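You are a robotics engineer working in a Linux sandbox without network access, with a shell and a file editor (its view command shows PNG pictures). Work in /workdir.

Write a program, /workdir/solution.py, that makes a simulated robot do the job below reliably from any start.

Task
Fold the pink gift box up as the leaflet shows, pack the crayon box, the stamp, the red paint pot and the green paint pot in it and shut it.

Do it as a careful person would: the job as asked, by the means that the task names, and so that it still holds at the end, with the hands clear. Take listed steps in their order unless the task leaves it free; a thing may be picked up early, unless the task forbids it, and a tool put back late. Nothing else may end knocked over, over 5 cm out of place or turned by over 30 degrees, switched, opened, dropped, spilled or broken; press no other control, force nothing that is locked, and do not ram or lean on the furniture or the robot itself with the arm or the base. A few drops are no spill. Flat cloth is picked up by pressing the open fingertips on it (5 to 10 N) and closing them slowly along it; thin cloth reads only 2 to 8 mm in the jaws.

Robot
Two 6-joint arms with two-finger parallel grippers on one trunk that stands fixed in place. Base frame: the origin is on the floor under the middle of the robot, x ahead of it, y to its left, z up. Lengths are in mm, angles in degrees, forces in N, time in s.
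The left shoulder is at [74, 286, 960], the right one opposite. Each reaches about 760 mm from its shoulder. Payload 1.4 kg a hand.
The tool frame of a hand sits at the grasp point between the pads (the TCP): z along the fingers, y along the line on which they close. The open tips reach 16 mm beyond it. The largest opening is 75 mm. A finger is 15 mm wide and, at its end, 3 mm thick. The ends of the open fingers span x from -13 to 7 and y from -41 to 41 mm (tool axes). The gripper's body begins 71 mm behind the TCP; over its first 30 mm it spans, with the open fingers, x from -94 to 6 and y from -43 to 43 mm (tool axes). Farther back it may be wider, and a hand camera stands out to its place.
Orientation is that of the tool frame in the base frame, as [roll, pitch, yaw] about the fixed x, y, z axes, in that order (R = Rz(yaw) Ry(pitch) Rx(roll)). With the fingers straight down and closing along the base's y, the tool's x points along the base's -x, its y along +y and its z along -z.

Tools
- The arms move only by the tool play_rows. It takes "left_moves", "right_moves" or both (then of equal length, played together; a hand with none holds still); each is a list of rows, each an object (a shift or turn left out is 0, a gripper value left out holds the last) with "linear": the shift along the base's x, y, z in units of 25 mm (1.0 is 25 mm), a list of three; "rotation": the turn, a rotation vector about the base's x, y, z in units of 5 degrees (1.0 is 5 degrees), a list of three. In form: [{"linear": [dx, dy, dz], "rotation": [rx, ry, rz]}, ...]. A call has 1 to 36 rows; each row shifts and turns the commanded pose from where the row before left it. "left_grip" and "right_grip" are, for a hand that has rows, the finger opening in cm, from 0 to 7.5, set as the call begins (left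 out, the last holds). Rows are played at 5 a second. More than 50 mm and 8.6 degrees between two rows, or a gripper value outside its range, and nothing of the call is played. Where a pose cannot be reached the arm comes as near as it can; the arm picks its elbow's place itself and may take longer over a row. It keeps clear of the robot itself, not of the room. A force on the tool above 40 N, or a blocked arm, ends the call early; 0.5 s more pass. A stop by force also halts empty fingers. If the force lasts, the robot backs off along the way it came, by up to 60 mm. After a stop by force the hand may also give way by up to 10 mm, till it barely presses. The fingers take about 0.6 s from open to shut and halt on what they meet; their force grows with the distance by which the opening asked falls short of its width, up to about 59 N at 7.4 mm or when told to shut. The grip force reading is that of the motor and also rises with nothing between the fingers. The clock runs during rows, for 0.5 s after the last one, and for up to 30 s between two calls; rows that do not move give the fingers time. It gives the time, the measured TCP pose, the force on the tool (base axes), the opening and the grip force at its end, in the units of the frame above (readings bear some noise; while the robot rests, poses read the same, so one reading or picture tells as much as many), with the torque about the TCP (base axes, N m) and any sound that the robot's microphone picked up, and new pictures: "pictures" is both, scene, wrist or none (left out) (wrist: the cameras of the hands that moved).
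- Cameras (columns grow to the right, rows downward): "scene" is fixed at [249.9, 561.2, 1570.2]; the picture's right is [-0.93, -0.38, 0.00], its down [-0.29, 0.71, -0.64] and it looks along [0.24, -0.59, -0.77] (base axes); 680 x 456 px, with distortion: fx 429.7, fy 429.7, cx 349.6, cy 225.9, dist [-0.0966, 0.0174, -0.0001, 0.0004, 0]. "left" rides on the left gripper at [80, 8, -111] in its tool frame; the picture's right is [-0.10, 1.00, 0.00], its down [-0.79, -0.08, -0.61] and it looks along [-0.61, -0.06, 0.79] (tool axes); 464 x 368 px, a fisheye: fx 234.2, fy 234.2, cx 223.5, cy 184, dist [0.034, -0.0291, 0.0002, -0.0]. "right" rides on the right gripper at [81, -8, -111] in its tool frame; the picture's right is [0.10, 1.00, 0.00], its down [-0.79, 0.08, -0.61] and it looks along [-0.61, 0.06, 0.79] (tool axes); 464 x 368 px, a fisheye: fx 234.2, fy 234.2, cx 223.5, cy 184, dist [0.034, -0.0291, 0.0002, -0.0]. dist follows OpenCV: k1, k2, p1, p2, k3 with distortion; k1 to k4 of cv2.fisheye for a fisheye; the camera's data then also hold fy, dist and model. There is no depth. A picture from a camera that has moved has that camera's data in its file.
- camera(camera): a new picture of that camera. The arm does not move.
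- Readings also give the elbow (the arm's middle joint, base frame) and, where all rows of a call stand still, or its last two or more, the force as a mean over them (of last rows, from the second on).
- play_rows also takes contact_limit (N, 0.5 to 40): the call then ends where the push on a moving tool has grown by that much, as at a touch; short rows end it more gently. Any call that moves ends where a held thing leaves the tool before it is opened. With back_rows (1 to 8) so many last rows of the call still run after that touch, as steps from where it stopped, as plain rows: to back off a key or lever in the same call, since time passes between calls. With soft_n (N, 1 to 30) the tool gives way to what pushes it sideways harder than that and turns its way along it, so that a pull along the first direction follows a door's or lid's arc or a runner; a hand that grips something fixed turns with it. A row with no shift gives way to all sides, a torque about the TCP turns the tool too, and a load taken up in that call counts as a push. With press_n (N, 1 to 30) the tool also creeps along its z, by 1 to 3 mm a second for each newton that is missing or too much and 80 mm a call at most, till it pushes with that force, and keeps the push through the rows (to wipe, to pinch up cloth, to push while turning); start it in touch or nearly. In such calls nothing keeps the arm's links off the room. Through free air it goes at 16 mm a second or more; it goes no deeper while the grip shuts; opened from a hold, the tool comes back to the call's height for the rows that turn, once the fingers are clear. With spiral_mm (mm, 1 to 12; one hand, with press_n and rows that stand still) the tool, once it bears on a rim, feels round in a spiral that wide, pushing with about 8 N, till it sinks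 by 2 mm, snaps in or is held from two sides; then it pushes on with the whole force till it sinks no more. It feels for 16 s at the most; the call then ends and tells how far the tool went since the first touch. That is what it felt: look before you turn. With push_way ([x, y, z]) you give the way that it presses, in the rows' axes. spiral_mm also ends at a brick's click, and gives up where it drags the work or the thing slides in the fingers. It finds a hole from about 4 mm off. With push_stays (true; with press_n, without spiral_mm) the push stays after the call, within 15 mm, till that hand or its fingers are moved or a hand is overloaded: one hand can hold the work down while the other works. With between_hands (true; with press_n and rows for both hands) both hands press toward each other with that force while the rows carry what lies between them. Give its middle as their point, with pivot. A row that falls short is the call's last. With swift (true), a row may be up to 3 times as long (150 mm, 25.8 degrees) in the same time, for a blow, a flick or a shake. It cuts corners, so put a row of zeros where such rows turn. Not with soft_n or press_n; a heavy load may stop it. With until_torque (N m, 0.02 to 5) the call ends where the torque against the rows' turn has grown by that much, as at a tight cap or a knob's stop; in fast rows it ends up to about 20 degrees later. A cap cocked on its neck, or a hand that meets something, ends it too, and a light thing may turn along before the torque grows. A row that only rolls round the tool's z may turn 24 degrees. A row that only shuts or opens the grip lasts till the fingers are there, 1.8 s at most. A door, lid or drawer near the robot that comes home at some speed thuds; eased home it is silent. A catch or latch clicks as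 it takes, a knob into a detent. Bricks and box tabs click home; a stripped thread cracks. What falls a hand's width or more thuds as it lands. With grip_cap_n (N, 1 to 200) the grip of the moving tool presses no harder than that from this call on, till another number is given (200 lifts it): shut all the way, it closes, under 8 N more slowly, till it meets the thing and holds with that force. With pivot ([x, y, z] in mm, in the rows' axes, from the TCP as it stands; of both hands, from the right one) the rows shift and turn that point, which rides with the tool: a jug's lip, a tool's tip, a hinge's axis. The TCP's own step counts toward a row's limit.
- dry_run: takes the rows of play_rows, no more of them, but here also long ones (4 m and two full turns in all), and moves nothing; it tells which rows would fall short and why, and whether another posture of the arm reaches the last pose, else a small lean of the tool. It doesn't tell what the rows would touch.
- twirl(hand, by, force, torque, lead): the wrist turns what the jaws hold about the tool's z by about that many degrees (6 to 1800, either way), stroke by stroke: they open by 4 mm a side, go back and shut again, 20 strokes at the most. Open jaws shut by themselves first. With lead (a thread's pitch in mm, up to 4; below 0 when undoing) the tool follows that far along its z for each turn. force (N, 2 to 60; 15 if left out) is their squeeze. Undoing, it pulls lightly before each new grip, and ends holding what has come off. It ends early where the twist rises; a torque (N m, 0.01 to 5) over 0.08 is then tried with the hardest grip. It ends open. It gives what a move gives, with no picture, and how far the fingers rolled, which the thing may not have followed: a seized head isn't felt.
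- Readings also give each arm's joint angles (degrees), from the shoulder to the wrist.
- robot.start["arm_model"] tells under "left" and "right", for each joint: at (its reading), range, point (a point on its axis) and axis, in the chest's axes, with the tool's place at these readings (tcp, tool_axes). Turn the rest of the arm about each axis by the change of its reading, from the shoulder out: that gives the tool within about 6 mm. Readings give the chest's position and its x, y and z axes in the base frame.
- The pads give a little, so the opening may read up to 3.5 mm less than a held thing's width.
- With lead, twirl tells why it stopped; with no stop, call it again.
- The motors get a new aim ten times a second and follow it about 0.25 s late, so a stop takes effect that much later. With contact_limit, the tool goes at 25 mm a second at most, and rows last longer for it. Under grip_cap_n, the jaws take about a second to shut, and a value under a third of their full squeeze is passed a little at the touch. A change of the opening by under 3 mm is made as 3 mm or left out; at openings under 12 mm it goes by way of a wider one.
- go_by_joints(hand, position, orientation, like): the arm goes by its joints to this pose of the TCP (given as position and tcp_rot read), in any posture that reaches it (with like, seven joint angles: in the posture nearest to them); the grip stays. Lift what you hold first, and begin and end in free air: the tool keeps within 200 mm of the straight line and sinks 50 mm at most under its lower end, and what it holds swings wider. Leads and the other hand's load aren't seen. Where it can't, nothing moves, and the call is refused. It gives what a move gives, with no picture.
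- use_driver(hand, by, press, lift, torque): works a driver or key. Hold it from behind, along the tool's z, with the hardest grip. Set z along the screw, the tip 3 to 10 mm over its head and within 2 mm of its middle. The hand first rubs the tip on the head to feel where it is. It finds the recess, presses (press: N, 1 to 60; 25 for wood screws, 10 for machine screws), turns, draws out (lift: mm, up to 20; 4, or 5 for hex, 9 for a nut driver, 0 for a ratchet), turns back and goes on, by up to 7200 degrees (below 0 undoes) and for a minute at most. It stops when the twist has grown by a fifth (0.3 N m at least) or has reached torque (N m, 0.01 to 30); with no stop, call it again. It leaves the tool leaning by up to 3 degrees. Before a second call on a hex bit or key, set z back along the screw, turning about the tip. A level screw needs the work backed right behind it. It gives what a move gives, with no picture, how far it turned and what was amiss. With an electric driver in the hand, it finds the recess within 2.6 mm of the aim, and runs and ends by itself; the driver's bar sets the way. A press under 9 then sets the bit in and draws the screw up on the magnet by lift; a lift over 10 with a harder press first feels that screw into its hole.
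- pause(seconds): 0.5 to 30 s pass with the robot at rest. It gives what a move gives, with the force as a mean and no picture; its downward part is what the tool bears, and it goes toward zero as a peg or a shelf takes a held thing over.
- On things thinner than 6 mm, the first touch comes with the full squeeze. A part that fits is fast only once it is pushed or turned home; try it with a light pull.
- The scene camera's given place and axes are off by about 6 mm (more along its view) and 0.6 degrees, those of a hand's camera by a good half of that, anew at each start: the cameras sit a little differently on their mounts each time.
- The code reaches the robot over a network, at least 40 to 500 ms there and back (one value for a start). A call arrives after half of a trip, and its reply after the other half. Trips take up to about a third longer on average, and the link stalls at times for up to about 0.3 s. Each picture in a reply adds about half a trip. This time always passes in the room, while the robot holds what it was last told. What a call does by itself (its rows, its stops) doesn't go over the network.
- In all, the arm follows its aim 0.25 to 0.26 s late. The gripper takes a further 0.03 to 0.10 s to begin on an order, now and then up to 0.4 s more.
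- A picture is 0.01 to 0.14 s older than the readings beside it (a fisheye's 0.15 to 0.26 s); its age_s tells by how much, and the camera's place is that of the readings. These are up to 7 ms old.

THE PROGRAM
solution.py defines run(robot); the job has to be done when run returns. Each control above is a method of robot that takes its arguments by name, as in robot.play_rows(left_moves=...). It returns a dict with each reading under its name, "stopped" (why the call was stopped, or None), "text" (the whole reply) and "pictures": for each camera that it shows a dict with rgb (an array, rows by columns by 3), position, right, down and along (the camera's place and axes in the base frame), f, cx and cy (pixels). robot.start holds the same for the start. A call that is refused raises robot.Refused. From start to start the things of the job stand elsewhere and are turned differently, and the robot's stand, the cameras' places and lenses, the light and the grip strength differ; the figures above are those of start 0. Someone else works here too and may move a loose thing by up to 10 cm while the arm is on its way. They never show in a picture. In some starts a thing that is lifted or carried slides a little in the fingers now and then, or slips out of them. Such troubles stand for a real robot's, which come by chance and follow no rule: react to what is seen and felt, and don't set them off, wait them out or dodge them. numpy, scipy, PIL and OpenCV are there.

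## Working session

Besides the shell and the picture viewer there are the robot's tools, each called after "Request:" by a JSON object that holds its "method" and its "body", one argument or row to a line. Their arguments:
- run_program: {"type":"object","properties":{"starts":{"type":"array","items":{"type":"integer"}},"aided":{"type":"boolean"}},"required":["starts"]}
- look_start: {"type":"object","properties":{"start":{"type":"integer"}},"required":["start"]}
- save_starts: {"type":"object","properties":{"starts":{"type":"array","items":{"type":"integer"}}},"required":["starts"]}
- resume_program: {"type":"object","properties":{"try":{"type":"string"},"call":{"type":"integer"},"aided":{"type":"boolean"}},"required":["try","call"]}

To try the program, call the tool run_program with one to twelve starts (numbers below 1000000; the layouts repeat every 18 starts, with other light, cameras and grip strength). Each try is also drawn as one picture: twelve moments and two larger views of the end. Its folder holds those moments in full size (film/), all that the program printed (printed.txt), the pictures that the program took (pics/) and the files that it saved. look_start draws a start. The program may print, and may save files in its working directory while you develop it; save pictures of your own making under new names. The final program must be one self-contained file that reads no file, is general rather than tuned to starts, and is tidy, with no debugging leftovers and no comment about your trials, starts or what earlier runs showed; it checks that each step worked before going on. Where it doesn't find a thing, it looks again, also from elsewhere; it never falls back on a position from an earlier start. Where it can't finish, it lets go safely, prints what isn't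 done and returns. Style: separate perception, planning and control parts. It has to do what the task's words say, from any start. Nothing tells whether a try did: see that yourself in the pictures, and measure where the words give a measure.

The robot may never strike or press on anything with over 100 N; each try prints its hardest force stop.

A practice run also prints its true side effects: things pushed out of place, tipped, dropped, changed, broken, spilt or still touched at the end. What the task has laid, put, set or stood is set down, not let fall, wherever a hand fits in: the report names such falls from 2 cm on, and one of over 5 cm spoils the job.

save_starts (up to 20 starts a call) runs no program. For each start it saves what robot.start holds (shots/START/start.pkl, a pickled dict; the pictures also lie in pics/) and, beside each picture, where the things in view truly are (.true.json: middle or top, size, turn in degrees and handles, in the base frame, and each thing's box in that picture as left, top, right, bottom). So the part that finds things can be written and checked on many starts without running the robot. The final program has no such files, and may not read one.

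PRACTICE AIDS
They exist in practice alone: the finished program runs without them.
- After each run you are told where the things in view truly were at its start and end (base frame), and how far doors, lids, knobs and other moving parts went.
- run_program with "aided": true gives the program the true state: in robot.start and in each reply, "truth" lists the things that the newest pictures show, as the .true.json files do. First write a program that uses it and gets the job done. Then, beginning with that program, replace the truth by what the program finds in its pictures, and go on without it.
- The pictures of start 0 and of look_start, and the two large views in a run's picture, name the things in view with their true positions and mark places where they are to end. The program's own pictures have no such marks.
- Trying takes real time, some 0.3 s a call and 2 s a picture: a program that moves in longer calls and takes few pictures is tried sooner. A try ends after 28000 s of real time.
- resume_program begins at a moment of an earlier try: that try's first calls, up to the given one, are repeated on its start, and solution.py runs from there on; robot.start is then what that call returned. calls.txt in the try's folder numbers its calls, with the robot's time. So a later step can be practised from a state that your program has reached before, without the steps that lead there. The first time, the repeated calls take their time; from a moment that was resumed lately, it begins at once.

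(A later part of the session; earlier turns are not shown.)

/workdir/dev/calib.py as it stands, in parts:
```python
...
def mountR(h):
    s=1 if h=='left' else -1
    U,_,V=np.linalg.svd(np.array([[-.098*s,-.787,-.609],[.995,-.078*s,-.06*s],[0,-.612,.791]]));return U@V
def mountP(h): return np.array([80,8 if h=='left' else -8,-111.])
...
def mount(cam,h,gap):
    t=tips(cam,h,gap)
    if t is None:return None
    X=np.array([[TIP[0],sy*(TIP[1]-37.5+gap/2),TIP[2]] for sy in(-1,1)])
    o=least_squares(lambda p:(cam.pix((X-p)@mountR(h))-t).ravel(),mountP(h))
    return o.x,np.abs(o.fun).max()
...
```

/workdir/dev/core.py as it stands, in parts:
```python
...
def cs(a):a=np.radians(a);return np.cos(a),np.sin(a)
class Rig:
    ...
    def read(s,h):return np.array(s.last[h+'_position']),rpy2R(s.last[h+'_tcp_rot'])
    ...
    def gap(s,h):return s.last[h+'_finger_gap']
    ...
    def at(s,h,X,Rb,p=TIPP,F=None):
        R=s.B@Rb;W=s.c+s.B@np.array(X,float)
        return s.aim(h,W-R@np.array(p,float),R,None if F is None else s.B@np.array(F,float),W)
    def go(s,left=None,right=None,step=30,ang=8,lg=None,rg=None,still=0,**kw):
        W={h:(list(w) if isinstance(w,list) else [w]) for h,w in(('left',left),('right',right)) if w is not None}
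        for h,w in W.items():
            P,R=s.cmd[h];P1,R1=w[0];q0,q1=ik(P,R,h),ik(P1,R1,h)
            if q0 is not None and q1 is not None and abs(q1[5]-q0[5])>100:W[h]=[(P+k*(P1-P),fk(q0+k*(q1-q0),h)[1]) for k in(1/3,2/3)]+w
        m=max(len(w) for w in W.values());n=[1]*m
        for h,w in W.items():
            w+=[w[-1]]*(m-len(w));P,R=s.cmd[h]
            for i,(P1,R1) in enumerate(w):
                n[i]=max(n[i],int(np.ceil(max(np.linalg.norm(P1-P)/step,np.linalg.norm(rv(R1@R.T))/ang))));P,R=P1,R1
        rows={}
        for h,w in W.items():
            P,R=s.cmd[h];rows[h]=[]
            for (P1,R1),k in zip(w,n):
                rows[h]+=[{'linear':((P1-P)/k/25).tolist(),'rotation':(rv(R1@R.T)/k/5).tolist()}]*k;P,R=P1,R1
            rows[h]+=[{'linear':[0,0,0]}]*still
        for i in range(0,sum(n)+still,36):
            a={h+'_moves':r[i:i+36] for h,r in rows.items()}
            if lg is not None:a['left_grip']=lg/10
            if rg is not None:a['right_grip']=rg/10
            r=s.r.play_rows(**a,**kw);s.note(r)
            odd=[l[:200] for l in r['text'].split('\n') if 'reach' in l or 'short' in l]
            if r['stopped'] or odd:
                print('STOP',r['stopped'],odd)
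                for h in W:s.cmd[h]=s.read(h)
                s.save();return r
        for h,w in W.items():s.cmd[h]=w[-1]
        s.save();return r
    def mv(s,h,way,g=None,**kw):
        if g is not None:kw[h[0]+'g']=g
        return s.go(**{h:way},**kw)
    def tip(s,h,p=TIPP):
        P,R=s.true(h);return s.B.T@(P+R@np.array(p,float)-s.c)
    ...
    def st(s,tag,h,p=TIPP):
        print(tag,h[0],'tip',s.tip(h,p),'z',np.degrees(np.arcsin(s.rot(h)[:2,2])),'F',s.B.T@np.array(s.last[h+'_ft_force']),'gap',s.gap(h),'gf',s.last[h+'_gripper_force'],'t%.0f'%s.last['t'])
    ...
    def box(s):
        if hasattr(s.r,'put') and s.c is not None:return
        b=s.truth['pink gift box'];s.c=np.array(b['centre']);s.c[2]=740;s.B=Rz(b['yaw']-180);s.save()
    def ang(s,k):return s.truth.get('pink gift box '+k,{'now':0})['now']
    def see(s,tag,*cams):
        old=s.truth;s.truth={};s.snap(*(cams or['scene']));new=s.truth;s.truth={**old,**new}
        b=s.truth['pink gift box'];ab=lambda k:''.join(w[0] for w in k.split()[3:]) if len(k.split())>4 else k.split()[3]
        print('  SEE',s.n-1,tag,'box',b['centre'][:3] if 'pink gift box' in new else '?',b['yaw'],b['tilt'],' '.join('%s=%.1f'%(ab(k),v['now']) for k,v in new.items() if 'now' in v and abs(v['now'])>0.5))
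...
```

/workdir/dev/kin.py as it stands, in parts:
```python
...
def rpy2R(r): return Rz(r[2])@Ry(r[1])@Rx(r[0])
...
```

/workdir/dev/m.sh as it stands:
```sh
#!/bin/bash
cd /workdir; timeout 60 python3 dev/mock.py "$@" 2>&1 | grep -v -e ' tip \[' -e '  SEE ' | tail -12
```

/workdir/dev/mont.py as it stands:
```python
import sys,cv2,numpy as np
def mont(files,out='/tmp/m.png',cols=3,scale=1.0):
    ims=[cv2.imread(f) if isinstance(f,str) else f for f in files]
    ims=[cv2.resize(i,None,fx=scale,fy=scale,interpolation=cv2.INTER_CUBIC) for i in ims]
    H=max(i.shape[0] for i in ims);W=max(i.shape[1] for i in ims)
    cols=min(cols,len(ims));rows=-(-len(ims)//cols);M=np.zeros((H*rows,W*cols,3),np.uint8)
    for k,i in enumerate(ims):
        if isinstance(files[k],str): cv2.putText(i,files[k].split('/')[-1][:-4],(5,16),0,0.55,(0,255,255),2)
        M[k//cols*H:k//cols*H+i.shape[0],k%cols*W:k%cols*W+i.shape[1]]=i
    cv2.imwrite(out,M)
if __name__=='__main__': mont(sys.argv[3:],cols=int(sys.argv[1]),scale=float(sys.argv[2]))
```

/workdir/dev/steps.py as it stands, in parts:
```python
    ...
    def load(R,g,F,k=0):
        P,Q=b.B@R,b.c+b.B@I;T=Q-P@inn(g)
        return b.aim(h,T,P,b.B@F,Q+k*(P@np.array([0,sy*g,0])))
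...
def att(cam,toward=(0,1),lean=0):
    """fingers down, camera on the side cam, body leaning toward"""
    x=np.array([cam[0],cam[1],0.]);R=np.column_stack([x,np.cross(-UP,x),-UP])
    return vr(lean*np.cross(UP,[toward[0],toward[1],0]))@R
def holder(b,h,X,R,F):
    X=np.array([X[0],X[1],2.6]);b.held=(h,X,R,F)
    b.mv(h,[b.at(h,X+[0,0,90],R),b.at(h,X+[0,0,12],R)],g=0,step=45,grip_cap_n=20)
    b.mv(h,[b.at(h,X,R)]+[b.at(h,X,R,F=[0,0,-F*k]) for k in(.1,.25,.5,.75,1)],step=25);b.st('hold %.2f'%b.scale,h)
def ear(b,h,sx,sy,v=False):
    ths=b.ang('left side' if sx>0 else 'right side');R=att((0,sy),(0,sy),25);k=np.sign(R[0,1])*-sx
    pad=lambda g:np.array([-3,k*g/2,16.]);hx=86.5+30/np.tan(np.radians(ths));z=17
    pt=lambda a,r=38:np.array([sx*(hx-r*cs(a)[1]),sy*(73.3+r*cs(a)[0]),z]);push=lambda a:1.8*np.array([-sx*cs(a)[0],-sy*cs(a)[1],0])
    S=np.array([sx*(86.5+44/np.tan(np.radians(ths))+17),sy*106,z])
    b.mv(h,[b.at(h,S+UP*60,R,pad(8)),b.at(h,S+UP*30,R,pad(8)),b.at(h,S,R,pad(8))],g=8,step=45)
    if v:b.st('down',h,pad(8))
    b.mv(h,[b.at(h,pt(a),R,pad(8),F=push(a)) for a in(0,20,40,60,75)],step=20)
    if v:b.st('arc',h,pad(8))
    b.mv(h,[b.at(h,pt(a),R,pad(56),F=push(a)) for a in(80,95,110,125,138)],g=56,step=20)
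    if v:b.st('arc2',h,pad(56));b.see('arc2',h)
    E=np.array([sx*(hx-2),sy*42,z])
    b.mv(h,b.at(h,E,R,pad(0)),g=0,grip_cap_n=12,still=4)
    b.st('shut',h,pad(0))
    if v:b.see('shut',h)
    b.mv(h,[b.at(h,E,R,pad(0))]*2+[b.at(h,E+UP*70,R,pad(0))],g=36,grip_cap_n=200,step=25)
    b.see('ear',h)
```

```bash
cd /workdir; python3 - <<'E'
s=open('dev/steps.py').read()
i=s.index('def holder')
s=s[:i]+'''def holder(b,h,X,R,F):
    X=np.array([X[0],X[1],2.6]);b.held=(h,X,R,F)
    b.mv(h,[b.at(h,X+[0,0,90],R),b.at(h,X+[0,0,12],R)],g=0,step=45,grip_cap_n=200)
    b.mv(h,[b.at(h,X,R)]+[b.at(h,X,R,F=[0,0,-F*k]) for k in(.1,.25,.5,.75,1)],step=25);b.st('hold %.2f'%b.scale,h)
def ear(b,h,sx,sy,v=False):
    ths=b.ang('left side' if sx>0 else 'right side');R=att((0,sy),(0,sy),25);k=np.sign(R[0,1])*-sx
    pad=lambda g:np.array([-3,k*g/2,16.]);hx=86.5+15/np.tan(np.radians(ths));z=17
    def pt(a):r=np.interp(a,[0,70],[47,39]);return np.array([sx*(hx-r*cs(a)[1]),sy*(73.3+r*cs(a)[0]),z])
    push=lambda a:1.8*np.array([-sx*cs(a)[0],-sy*cs(a)[1],0])
    S=np.array([sx*(86.5+44/np.tan(np.radians(ths))+17),sy*120,z])
    b.mv(h,[b.at(h,S+UP*60,R,pad(8)),b.at(h,S+UP*30,R,pad(8)),b.at(h,S,R,pad(8))],g=8,step=45,grip_cap_n=200)
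    if v:b.st('down',h,pad(8))
    b.mv(h,[b.at(h,pt(a),R,pad(8),F=push(a)) for a in(0,20,40,60,75)],step=20)
    if v:b.st('arc',h,pad(8))
    g=86.5+44/np.tan(np.radians(ths))+4-(hx-39)
    b.mv(h,[b.at(h,pt(a),R,pad(g),F=push(a)) for a in(80,92,104)],g=g,step=20)
    if v:b.st('arc2',h,pad(g))
    for g,Y,X in((38,53,92),(24,46,89),(11,42,88)):
        b.mv(h,b.at(h,[sx*X,sy*Y,z],R,pad(-g),F=[0,-sy*1.5,0]),g=g,step=8)
        if v:b.st('g%d'%g,h,pad(-b.gap(h)))
    if v:b.see('shut',h)
    E=np.array([sx*(X-5),sy*Y,z])
    b.mv(h,[b.at(h,E,R,pad(0)),b.at(h,E+UP*70,R,pad(0))],g=24,step=25)
    b.see('ear',h)
def lift_strip(b,h,v=False):
    """outer pad on the strip's edge"""
    a2,a3=b.ang('wall top'),b.ang('inner wall');a1=b.ang('front wall');R=att((-1,0));k=np.sign(R[1,1]);g=30;pad=np.array([-3,k*g/2,16.])
    E=np.array([76.5,1.3])+44.8*np.array(cs(a1))+7.1*np.array(cs(a1+a2))+41.8*np.array(cs(a1+a2+a3));r=np.hypot(E[0]-76.5,E[1]-1.3);t0=np.degrees(np.arctan2(E[1]-1.3,E[0]-76.5))
    S=np.array([0,E[0]+9,max(E[1]-7,1.)])
    b.mv(h,[b.at(h,S+UP*70,R,pad),b.at(h,S+UP*15,R,pad),b.at(h,S,R,pad)],g=g,step=40,still=1)
    if v:b.st('down',h,pad)
    b.mv(h,[b.at(h,S-[0,9,0],R,pad,F=[0,-n,0]) for n in(2,4,7)],step=15,still=1)
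    if v:b.st('push',h,pad)
    way=[]
    for t in np.linspace(t0+3,70,12):
        c,s=cs(t);N=np.interp(t,[10,45],[7,3.5]);V=(240-N*r*s)/(r*c)
        way.append(b.at(h,[0,76.5+r*c,1.3+r*s-7],R,pad,F=[0,-N,max(V,0)+.5*(t<25)]))
    for w in([way[:4],way[4:]] if v else [way]):
        b.mv(h,w,step=20)
        if v:b.st('lift',h,pad);b.see('lift',h)
    b.mv(h,[b.at(h,[0,150,85],R,pad),b.at(h,[0,165,120],R,pad)],g=50,step=30);b.see('lifted',h)
def roll_wall(b,h,v=False):
    a2,a3=b.ang('wall top'),b.ang('inner wall');a1=b.ang('front wall');R=lambda l:att((-1,0),(0,1),l);k=np.sign(R(0)[1,1]);tip=lambda g:np.array([-3,-k*(g/2+1.5),16.])
    E=np.array([76.5,1.3])+44.8*np.array(cs(a1))+7.1*np.array(cs(a1+a2))+41.8*np.array(cs(a1+a2+a3))
    S=np.array([0,E[0]+14,E[1]-20]);t0=np.degrees(np.arctan2(S[2]-1.3,S[1]-76.5))
    b.mv(h,[b.at(h,S+[0,25,45],R(30),tip(0)),b.at(h,S,R(30),tip(0))],g=0,step=40)
    way=[]
    for t in np.linspace(t0+5,85,7):
        c,s=cs(t);r=np.interp(t,[t0,t0+20],[84,78]);way.append(b.at(h,[0,76.5+r*c,1.3+r*s],R(30),tip(0),F=3.3*np.array([0,-s,c])))
    b.mv(h,way,step=20)
    if v:b.st('up',h,tip(0));b.see('up',h)
    def over(d,r,l,g,F):
        n=np.array(cs(180+d));X=np.array([76.5,46.1])+7.1*np.array(cs(90+d/2))+r*np.array(cs(90+d))-2.5*n
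        return b.at(h,[0,*X],R(l),tip(g),F=[0,*(F*n)])
    b.mv(h,[over(d,np.interp(d,[0,90],[27,24]),np.interp(d,[0,90],[30,8]),0,np.interp(d,[0,30],[4,6.5])) for d in(0,15,30,45,60,75,90)],step=20)
    if v:b.st('over',h,tip(0));b.see('over',h)
    for g,l in((16,4),(30,0),(44,0)):b.mv(h,over(90,24,l,g,6.5),g=g,step=20)
    if v:b.st('open',h,tip(g))
    for g,z in((34,33),(30,24),(20,20),(7,20)):
        b.mv(h,b.at(h,[0,78.5-(g<10),z],R(0),tip(-g)*[1,g/(g-3),1],F=[0,-1,-np.interp(z,[20,33],[3,6])]),g=g,step=8)
        if v:b.st('g%d'%g,h,tip(b.gap(h)));b.see('',h);print([l for l in b.last['text'].split('\\n') if 'sound' in l or 'click' in l])
    b.mv(h,[b.at(h,[0,73,z],R(0)) for z in(20,20,100)],g=30,step=30);b.see('rolled',h)
'''
s=s.replace("tip(-g)*[1,g/(g-3),1]","np.array([-3,k*g/2,16.])")
open('dev/steps.py','w').write(s)
s=open('dev/core.py').read()
s=s.replace("            odd=[","            for l in r['text'].split('\\n'):\n                if 'sound' in l or 'click' in l or 'heard' in l:print('   SOUND',l[:150])\n            odd=[")
open('dev/core.py','w').write(s)
E
sed -i "s/;print(\[l for l in b.last\['text'\].*$//" dev/steps.py
cat > solution.py <<'E'
import sys
sys.path.insert(0,'/workdir/dev')
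from steps import *
def run(robot):
    b=Rig(robot,900);h='left';b.see('start','left');b.box()
    holder(b,'left',(0,-30),att((1,0),(0,-1),25),30)
    b.mv('right',b.at('right',(0,150,130),att((0,1),(0,1),25)),step=45)
    ear(b,'right',1,1,v=1);b.box()
    ear(b,'right',-1,1,v=1);b.box()
    lift_strip(b,'right',v=1);b.box()
    roll_wall(b,'right',v=1)
    b.see('B','scene')
E
grep -n camera runs/038_start11/calls.txt | tail -11 | head -5; dev/m.sh 11 38 340
```

```text
190:190 302.0 s camera
197:197 314.9 s camera
204:204 328.2 s camera
211:211 339.4 s camera
218:218 354.0 s camera
   mock: unreachable 38 right [350.  35. 788.] [  53.   47.   82.   57.   89. -127.]
LIMIT right [  53.8   49.3   81.9   51.4   88.2 -127.2]
   mock: unreachable 40 right [356.  53. 774.] [  54.   49.   82.   51.   88. -127.]
LIMIT right [  53.4   48.6   83.5   50.1   88.5 -127.5]
   mock: unreachable 42 right [357.  49. 773.] [  53.   49.   84.   50.   88. -128.]
LIMIT right [  52.9   47.7   85.2   49.4   88.5 -128. ]
   mock: unreachable 44 right [357.  43. 773.] [  53.   48.   85.   49.   89. -128.]
LIMIT right [  53.1   46.7   85.3   50.2   89.7 -127.3]
LIMIT right [  53.1   46.7   85.3   50.2   89.7 -127.3]
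LIMIT right [  53.    39.9   77.8   64.4   89.7 -127.4]
   mock: unreachable 46 right [358.  41. 780.] [  53.   47.   85.   50.   90. -127.]
MOCK DONE calls 49 t 386.4999999999998
```

```bash
cd /workdir; sed -i "s/att((-1,0)/att((1,0)/g" dev/steps.py; dev/m.sh 11 38 340
```

```text
restored 0.0 038
MOCK DONE calls 49 t 386.09999999999974
```

Request:
{"method": "resume_program", "body": {
  "try": "038_start11",
  "call": 211,
  "aided": true
}}

```text
start 11: the program ran to its end; ended at 411 s after 49 calls; force stops 0; side effects: gift box is still touched; picture: runs/039_start11/film.png
truly, at the start (base frame, mm): pink gift box middle [401.0, 124.0, 741.0], turned -179.0 degrees; crayon box middle [475.0, -313.0, 757.0], turned -88.0 degrees; pink gift box inside top [402.0, 122.0, 743.0], turned -179.0 degrees; stamp middle [310.0, -309.0, 758.0], turned -97.0 degrees; red paint pot middle [394.0, -273.0, 763.0], turned -111.0 degrees; green paint pot middle [392.0, -349.0, 763.0], turned -71.0 degrees; pink gift box right back ear middle [295.0, 23.0, 741.0], turned to 0.0 degrees (shut 90.0, open 0.0); pink gift box right side middle [292.0, 122.0, 741.0], turned to 0.0 degrees (shut 90.0, open 0.0); goods board middle [390.0, -311.0, 744.0], turned -91.0 degrees; pink gift box right lid wing middle [307.0, -74.0, 741.0], turned to 0.0 degrees (shut 90.0, open 0.0); pink gift box back wall middle [404.0, 25.0, 741.0], turned to -0.0 degrees (shut 90.0, open 0.0); pink gift box lid flap middle [408.0, -158.0, 741.0], turned to 0.0 degrees (shut 90.0, open 0.0); pink gift box lid middle [406.0, -69.0, 741.0], turned to 0.0 degrees (shut 90.0, open 0.0); pink gift box right front ear middle [290.0, 223.0, 741.0], turned to -0.0 degrees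 (shut 90.0, open 0.0); pink gift box front wall middle [399.0, 223.0, 741.0], turned to -0.0 degrees (shut 90.0, open 0.0); pink gift box wall top middle [398.0, 249.0, 741.0], turned to -0.0 degrees (shut 90.0, open 0.0)
truly, at the end (base frame, mm): pink gift box middle [362.0, 130.0, 741.0], turned 0.0 degrees; crayon box middle [475.0, -313.0, 757.0], turned -88.0 degrees; pink gift box inside top [362.0, 132.0, 743.0], turned 0.0 degrees; stamp middle [310.0, -309.0, 758.0], turned -97.0 degrees; red paint pot middle [394.0, -273.0, 763.0], turned -111.0 degrees; green paint pot middle [392.0, -349.0, 763.0], turned -71.0 degrees; pink gift box back wall middle [362.0, 230.0, 741.0], turned to 0.0 degrees (shut 90.0, open 0.0); pink gift box left side middle [267.0, 130.0, 762.0], turned to 65.9 degrees (shut 90.0, open 0.0); pink gift box left front ear middle [293.0, 58.0, 774.0], turned to 92.4 degrees (shut 90.0, open 0.0); pink gift box right side middle [459.0, 131.0, 762.0], turned to 63.4 degrees (shut 90.0, open 0.0); pink gift box left back ear middle [266.0, 229.0, 762.0], turned to -0.6 degrees (shut 90.0, open 0.0); pink gift box right front ear middle [434.0, 56.0, 774.0], turned to 86.8 degrees (shut 90.0, open 0.0); pink gift box front wall middle [363.0, 31.0, 741.0], turned to -0.0 degrees (shut 90.0, open 0.0); pink gift box wall top middle [363.0, 5.0, 742.0], turned to 9.1 degrees (shut 90.0, open 0.0); pink gift box right back ear middle [460.0, 229.0, 761.0], turned to -3.3 degrees (shut 90.0, open 0.0); pink gift box inner wall middle [363.0, -20.0, 747.0], turned to 2.1 degrees (shut 90.0, open 0.0)
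truly, parts that move: pink gift box right back ear turns from 90 (shut) to 0 (open) degrees: 0 at the start, -3.3 to 0 on the way, -3.3 at the end; pink gift box right side turns from 90 (shut) to 0 (open) degrees: 0 at the start, 0 to 81.6 on the way, 63.4 at the end; pink gift box right lid wing turns from 90 (shut) to 0 (open) degrees: 0 at the start, 0 to 82.5 on the way, 82.5 at the end; pink gift box back wall turns from 90 (shut) to 0 (open) degrees: -0 at the start, -0.1 to -0 on the way, 0 at the end; pink gift box lid flap turns from 90 (shut) to 0 (open) degrees: 0 at the start, 0 to 93.8 on the way, 93.8 at the end; pink gift box lid turns from 90 (shut) to 0 (open) degrees: 0 at the start, 0 to 0 on the way, -0 at the end; pink gift box right front ear turns from 90 (shut) to 0 (open) degrees: -0 at the start, -3.3 to 153.4 on the way, 86.8 at the end; pink gift box front wall turns from 90 (shut) to 0 (open) degrees: -0 at the start, -0 to -0 on the way, -0 at the end
.1 t368
g24 r tip [-87.4  42.2  19.3] z [  0.4 -25.9] F [2.  2.6 0.5] gap 24.2 gf 0.0 t370
g11 r tip [-86.6  36.4  20.3] z [  0.1 -26.1] F [ 2.2  3.  -0.5] gap 11.2 gf 0.0 t371
  SEE 3 shut box [363.0, 130.0, 741.0] 0.0 0 rfe=153.4 rs=61.9 ls=65.9 wt=8.1 lbe=-0.7 iw=1.1 lfe=92.4 rbe=-3.3
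  SEE 4 ear box [363.0, 130.0, 741.0] 0.0 0 rfe=86.9 ls=65.9 rs=63.4 lbe=-0.7 lfe=92.4 rbe=-3.3 wt=8.1 iw=1.1
down r tip [  1.6 177.    3.8] z [-0.1 -0.2] F [-0.2  0.   1. ] gap 30.2 gf 0.1 t378
push r tip [ -1.3 159.6   3.1] z [-0.4 -2.3] F [0.9 6.7 1.1] gap 30.8 gf 2.7 t380
lift r tip [ -1.6 141.8  33.8] z [-1.3 -3.3] F [4.  4.2 0.8] gap 30.2 gf 0.1 t382
  SEE 5 lift box [362.0, 130.0, 741.0] 0.0 0 wt=9.1 iw=2.1 lfe=92.4 ls=65.9 rfe=86.8 rs=63.4 lbe=-0.7 rbe=-3.3
lift r tip [-2.8 84.2 85.1] z [-1.1 -5.4] F [ 4.   5.1 -0.4] gap 30.2 gf 0.1 t385
  SEE 6 lift box [362.0, 130.0, 741.0] 0.0 0 ls=65.9 lfe=92.4 rfe=86.8 rs=63.4 lbe=-0.7 wt=9.1 iw=2.1 rbe=-3.3
  SEE 7 lifted box [362.0, 130.0, 741.0] 0.0 0 ls=65.9 rs=63.4 lbe=-0.7 lfe=92.4 rbe=-3.3 iw=2.1 rfe=86.8 wt=9.1
up r tip [-2.2 67.1 90.6] z [ -0.8 -34.3] F [2.7 2.9 0.9] gap 0.0 gf 40.4 t393
  SEE 8 up box [362.0, 130.0, 741.0] 0.0 0 ls=65.9 lfe=92.4 rs=63.4 rfe=86.8 lbe=-0.7 wt=9.1 iw=2.1 rbe=-3.3
over r tip [ 3.3 59.1 32.3] z [ 0.6 -5.1] F [8.7 8.1 0.5] gap 0.0 gf 40.7 t396
  SEE 9 over box [362.0, 130.0, 741.0] 0.0 0 lfe=92.4 wt=9.1 rfe=86.8 iw=2.1 ls=65.9 rs=63.4 lbe=-0.7 rbe=-3.3
open r tip [ 6.1 57.5 25.1] z [1.2 3.3] F [-2.5 -2.5 -0.4] gap 44.0 gf 0.1 t401
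g34 r tip [-1.4 41.2 16.2] z [-0.2 -0.1] F [-4.  -2.1 -0.4] gap 34.0 gf 0.1 t402
  SEE 10  box [362.0, 130.0, 741.0] 0.0 0 lfe=92.4 wt=9.1 rfe=86.8 iw=2.1 ls=65.9 rs=63.4 lbe=-0.6 rbe=-3.3
g30 r tip [-0.3 43.9 10.9] z [-0.1 -0.2] F [-2.5 -2.5 -0.2] gap 30.0 gf 0.1 t404
  SEE 11  box [362.0, 130.0, 741.0] 0.0 0 lfe=92.4 wt=9.1 rfe=86.8 iw=2.1 ls=65.9 rs=63.4 lbe=-0.6 rbe=-3.3
g20 r tip [ 2.4 53.9  5.2] z [ 0.2 -0. ] F [-2.9 -2.9 -0.5] gap 20.0 gf 0.0 t406
  SEE 12  box [362.0, 130.0, 741.0] 0.0 0 lfe=92.4 wt=9.1 iw=2.1 rfe=86.8 ls=65.9 rs=63.4 lbe=-0.6 rbe=-3.3
g7 r tip [ 2.7 65.   6.8] z [ 0.1 -0. ] F [-0.2 -1.7 -0.5] gap 6.0 gf 0.0 t408
  SEE 13  box [362.0, 130.0, 741.0] 0.0 0 lfe=92.4 wt=9.1 iw=2.1 rfe=86.8 ls=65.9 rs=63.4 lbe=-0.6 rbe=-3.3
  SEE 14 rolled box [362.0, 130.0, 741.0] 0.0 0 ls=65.9 lfe=92.4 rs=63.4 lbe=-0.6 rfe=86.8 wt=9.1 rbe=-3.3 iw=2.1
  SEE 15 B box [362.0, 130.0, 741.0] 0.0 0 ls=65.9 lfe=92.4 rs=63.4 lbe=-0.6 rfe=86.8 wt=9.1 rbe=-3.3 iw=2.1
```

```bash
cd /workdir; head -22 runs/039_start11/printed.txt | cut -c1-130; ls runs/039_start11/pics/*right.png; python3 dev/mont.py 3 1.2 $(ls runs/039_start11/pics/*_right.png | tail -14 | sed -n '1,2p;5,7p') $(ls runs/039_start11/pics/*_scene.png | tail -1)
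```

```text
restored 0.7 038
  SEE 0 start box [363.0, 130.0, 742.0] 0.0 0 iw=1.1 wt=8.1 lfe=-0.6 rfe=-3.3 ls=72.3 rs=79.5 lbe=-0.7 rbe=-3.3
hold 1.00 l tip [  1.3 -36.7  -0.9] z [ 0.1 24. ] F [-2.3  0.7 28.3] gap 0.0 gf 40.5 t344
down r tip [118.1 118.3  19.2] z [  0.3 -25.3] F [-2.7 -2.2  0.2] gap 7.2 gf 0.0 t350
arc r tip [45.8 75.3 24.2] z [ -1.8 -27. ] F [0.4 1.4 1.1] gap 7.2 gf 0.4 t352
arc2 r tip [51.5 53.1 23.1] z [ -0.4 -27.4] F [3.4 5.9 1.3] gap 52.0 gf 0.1 t354
g38 r tip [93.4 48.7 20. ] z [  0.2 -26.2] F [3.  6.1 0. ] gap 38.0 gf 0.0 t355
g24 r tip [88.3 44.2 20.3] z [  0.1 -25.6] F [2.  4.4 0.9] gap 24.0 gf 0.4 t356
g11 r tip [86.5 37.7 21.8] z [ -0.2 -26.2] F [-1.8 -2.2  0.3] gap 10.2 gf 0.7 t358
  SEE 1 shut box [363.0, 130.0, 741.0] 0.0 0 lfe=171.5 ls=80.0 rs=79.5 lbe=-0.7 rbe=-3.3 wt=8.1 iw=1.1
  SEE 2 ear box [363.0, 130.0, 741.0] 0.0 0 lfe=92.5 ls=65.9 rs=79.5 lbe=-0.7 rbe=-3.3 wt=8.1 iw=1.1
down r tip [-112.3  121.3   19.6] z [ -0.4 -24.9] F [9.  4.5 1.7] gap 8.4 gf 0.1 t363
arc r tip [-49.6  75.8  21.5] z [  0.6 -26.5] F [2.9 2.5 0.4] gap 8.4 gf 0.1 t365
arc2 r tip [-50.3  63.6  19.8] z [  0.5 -25.6] F [9.6 8.5 0.8] gap 48.2 gf 0.1 t367
g38 r tip [-88.2  51.2  19. ] z [  0.5 -25.5] F [4.1 3.5 0.9] gap 38.2 gf 0.1 t368
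g24 r tip [-87.4  42.2  19.3] z [  0.4 -25.9] F [2.  2.6 0.5] gap 24.2 gf 0.0 t370
g11 r tip [-86.6  36.4  20.3] z [  0.1 -26.1] F [ 2.2  3.  -0.5] gap 11.2 gf 0.0 t371
  SEE 3 shut box [363.0, 130.0, 741.0] 0.0 0 rfe=153.4 rs=61.9 ls=65.9 wt=8.1 lbe=-0.7 iw=1.1 lfe=92.4 rbe=-3.3
  SEE 4 ear box [363.0, 130.0, 741.0] 0.0 0 rfe=86.9 ls=65.9 rs=63.4 lbe=-0.7 lfe=92.4 rbe=-3.3 wt=8.1 iw=1.1
down r tip [  1.6 177.    3.8] z [-0.1 -0.2] F [-0.2  0.   1. ] gap 30.2 gf 0.1 t378
push r tip [ -1.3 159.6   3.1] z [-0.4 -2.3] F [0.9 6.7 1.1] gap 30.8 gf 2.7 t380
lift r tip [ -1.6 141.8  33.8] z [-1.3 -3.3] F [4.  4.2 0.8] gap 30.2 gf 0.1 t382
runs/039_start11/pics/266_right.png
runs/039_start11/pics/268_right.png
runs/039_start11/pics/275_right.png
runs/039_start11/pics/277_right.png
runs/039_start11/pics/282_right.png
runs/039_start11/pics/284_right.png
runs/039_start11/pics/286_right.png
runs/039_start11/pics/289_right.png
runs/039_start11/pics/292_right.png
runs/039_start11/pics/297_right.png
runs/039_start11/pics/299_right.png
runs/039_start11/pics/301_right.png
runs/039_start11/pics/303_right.png
runs/039_start11/pics/305_right.png
```

View /tmp/m.png

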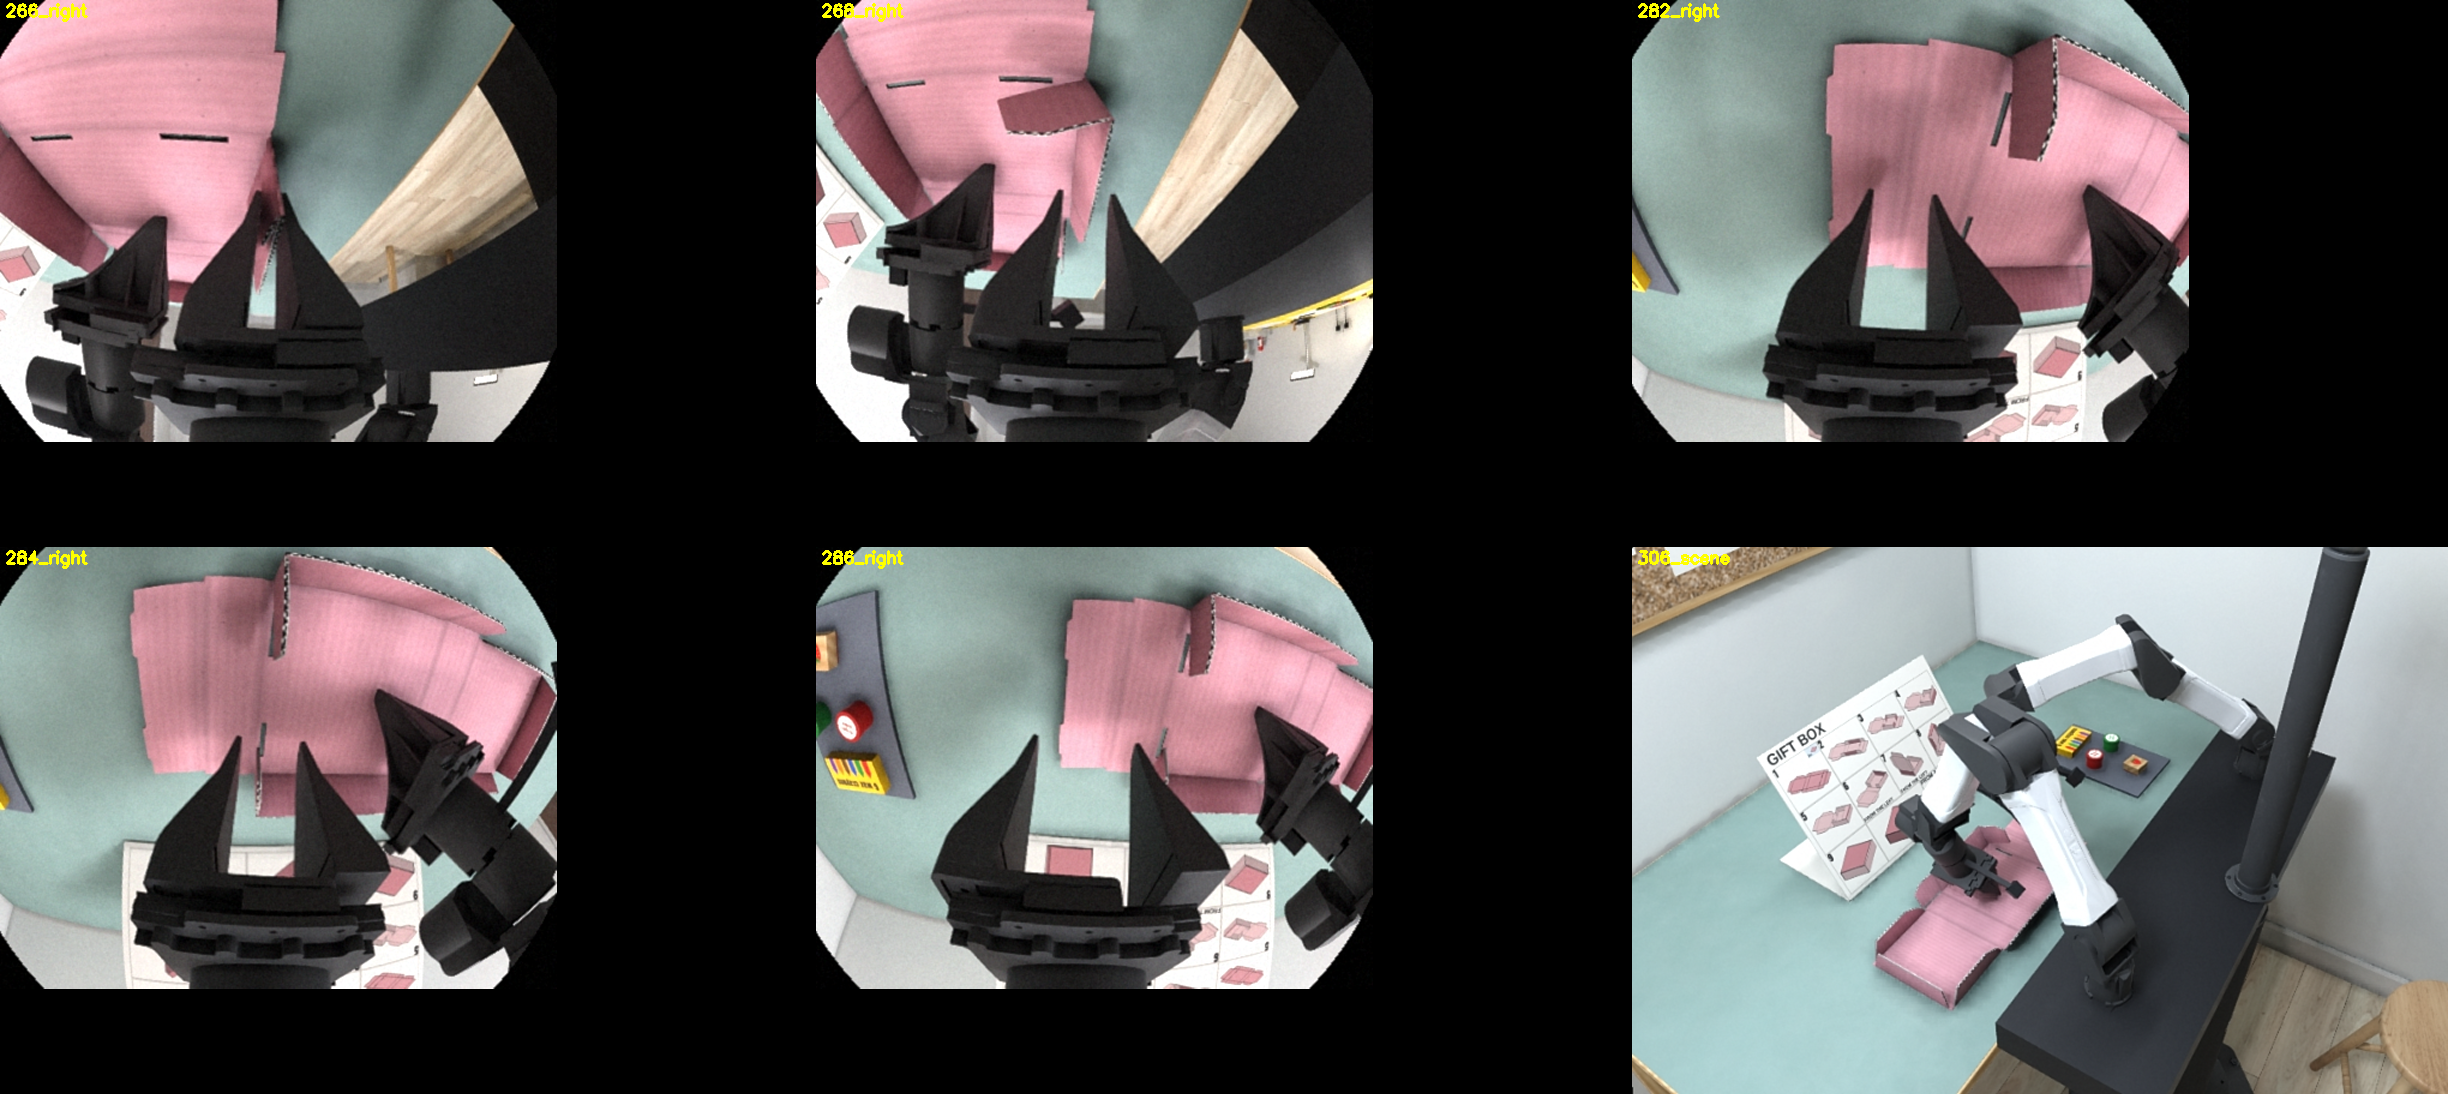

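```bash
cd /workdir
grep -n "def jac" -A12 dev/lib.py; grep -n "def watchdog" -A16 dev/lib.py; cat > /tmp/t.py <<'E'
import sys,pickle;sys.path.insert(0,'dev')
from calib import *
np.set_printoptions(precision=2,suppress=True,linewidth=170)
cal=pickle.load(open('dev/cal11.pkl','rb'))
for h in cal:print(h,cal[h][0])
for h in('left','right'):
    o=[]
    for i in range(18):
        s=pickle.load(open(f'shots/{i}/start.pkl','rb'));m=mount(Cam(s['pictures'][h]),h,s[h+'_finger_gap'])
        if m:o.append(np.r_[(m[0]-mountP(h))@mountR(h),m[1]])
    o=np.array(o);print(h,len(o),o.mean(0),o.std(0));print(o.T)
s=pickle.load(open(f'shots/3/start.pkl','rb'));print({k:(v if k!='rgb' else v.shape) for k,v in s['pictures']['left'].items()});print(s.keys())
for i in(0,3,7):
    s=pickle.load(open(f'shots/{i}/start.pkl','rb'));p=s['pictures']['right'];R=rpy2R(s['right_tcp_rot']);print((np.array(p['position'])-s['right_position'])@R,np.array(p['along'])@R,np.array(p['right'])@R)
E
python3 /tmp/t.py
```

```text
134:def jac(q,h):
135-    P,R=fk(q,h);J=[]
136-    for i in range(6):
137-        d=np.zeros(6);d[i]=.01;P2,R2=fk(q+d,h);J.append(np.r_[(P2-P)/1000,np.radians(rv(R2@R.T))]/np.radians(.01))
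138-    return np.array(J).T
139-def _tq(s,h):
140-    q=s.q(h);t=-jac(q,h).T@np.r_[s.last[h+'_ft_force'],s.last[h+'_torque']];qc=ik(*s.cmd[h],h)
141-    with np.printoptions(precision=2):print('   TQ',h[0],'tau',t,'dq',qc-q)
142-CBot.tq=_tq
143-def _both(s,tag,h):
144-    g=s.last[h+'_finger_gap']/2
145-    print(tag,'y+',s.tip(h,(0,g,16)),'y-',s.tip(h,(0,-g,16)),'F',s.B.T@np.array(s.last[h+'_ft_force']),'gap',2*g,'gf',s.last[h+'_gripper_force'])
146-CBot.both=_both
78:def watchdog(total=1500,idle=200):
79-    t0=time.time()
80-    def w():
81-        while True:
82-            time.sleep(2)
83-            if time.time()-t0>total or time.time()-Bot.beat>idle:
84-                print('WATCHDOG',flush=True);import faulthandler;faulthandler.dump_traceback(sys.stderr)
85-                import _thread;_thread.interrupt_main();time.sleep(20);os._exit(3)
86-    Bot.beat=time.time();threading.Thread(target=w,daemon=True).start()
87-from calib import *
88-class CBot(Bot):
89-    """works in true poses"""
90-    def __init__(s,robot,total=1200,cal='/workdir/dev/cal11.pkl'):
91-        super().__init__(robot,total);s.cal=pickle.load(open(cal,'rb'));s.bias={h:np.zeros(3) for h in s.cal}
92-    def true(s,h): return model(s.cal[h][0],s.q(h),h)
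93-    def aim(s,h,P,R):
94-        C,CR=np.array(P,float),R
left [[-0.35 -0.66  1.05  1.67 -2.39 -2.08]
 [-0.59 -0.08 -2.54  0.   -0.47  0.06]
 [ 0.    0.04  0.14  0.16 -0.04  0.02]
 [ 0.   -0.    0.    0.11  0.09  0.12]
 [14.89  1.05 -3.18  0.49 -0.78  0.13]]
right [[  0.01   0.21  -0.3   -2.56  -0.28   0.43]
 [  1.44  -1.6    3.    -0.12   0.05   0.03]
 [ -0.     0.02   0.1    0.22   0.06   0.01]
 [  0.     0.    -0.     0.07   0.25   0.11]
 [-10.28  -0.62  -0.53  -0.21  -0.66   0.  ]]
left 18 [-0.12 -0.72  2.33  0.2 ] [2.06 1.18 3.52 0.15]
[[ 3.3  -0.88  3.35  0.18  1.29  2.81 -3.02  0.19 -0.13 -3.24  0.7   0.52 -3.93  0.25  0.29 -1.79 -2.16  0.16]
 [ 0.56 -1.51 -0.4  -0.65  0.66 -1.52 -1.32 -1.19 -1.42 -1.09 -0.43 -0.09 -1.75 -1.31 -1.28  1.77  1.32 -3.25]
 [ 4.65 -6.35  4.06  1.02 -2.38  6.95 -1.34  0.88  2.93  5.52  5.07  7.85  0.32  1.24  0.28  4.48  6.04  0.73]
 [ 0.28  0.11  0.29  0.33  0.64  0.12  0.37  0.19  0.25  0.    0.12  0.11  0.05  0.19  0.09  0.07  0.35  0.12]]
right 8 [ 0.19 -0.75  2.11  0.22] [1.53 2.91 4.04 0.11]
[[ 2.83  0.01 -1.    1.9  -0.51  1.01 -2.18 -0.54]
 [-2.07  0.17  2.57  3.54 -4.81 -5.02 -0.65  0.29]
 [ 7.21  0.29 -5.49  6.84 -0.64  0.07  4.29  4.29]
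 [ 0.18  0.07  0.2   0.09  0.2   0.33  0.37  0.35]]
{'position': array([ 228.8,  132.9, 1061.8]), 'right': array([ 0.1 ,  1.  , -0.01]), 'down': array([ 0.78, -0.07,  0.62]), 'along': array([ 0.61, -0.07, -0.79]), 'f': 234.2, 'cx': 223.5, 'cy': 184.0, 'fy': 234.2, 'dist': array([ 0.03, -0.03,  0.  , -0.  ]), 'model': 'fisheye', 'age_s': 0.229, 'rgb': (368, 464, 3)}
dict_keys(['stopped', 'text', 't', 'left_position', 'left_tcp_rot', 'left_ft_force', 'left_torque', 'left_finger_gap', 'left_gripper_force', 'left_joint angles', 'left_elbow', 'right_position', 'right_tcp_rot', 'right_ft_force', 'right_torque', 'right_finger_gap', 'right_gripper_force', 'right_joint angles', 'right_elbow', 'chest position', 'chest axes', 'pictures', 'arm_model'])
[  80.54   -7.45 -110.9 ] [-0.61  0.06  0.79] [ 0.1   0.99 -0.  ]
[  80.21   -8.43 -110.64] [-0.61  0.06  0.79] [ 0.1  1.  -0. ]
[  80.2    -8.58 -110.68] [-0.61  0.06  0.79] [0.1 1.  0. ]
```

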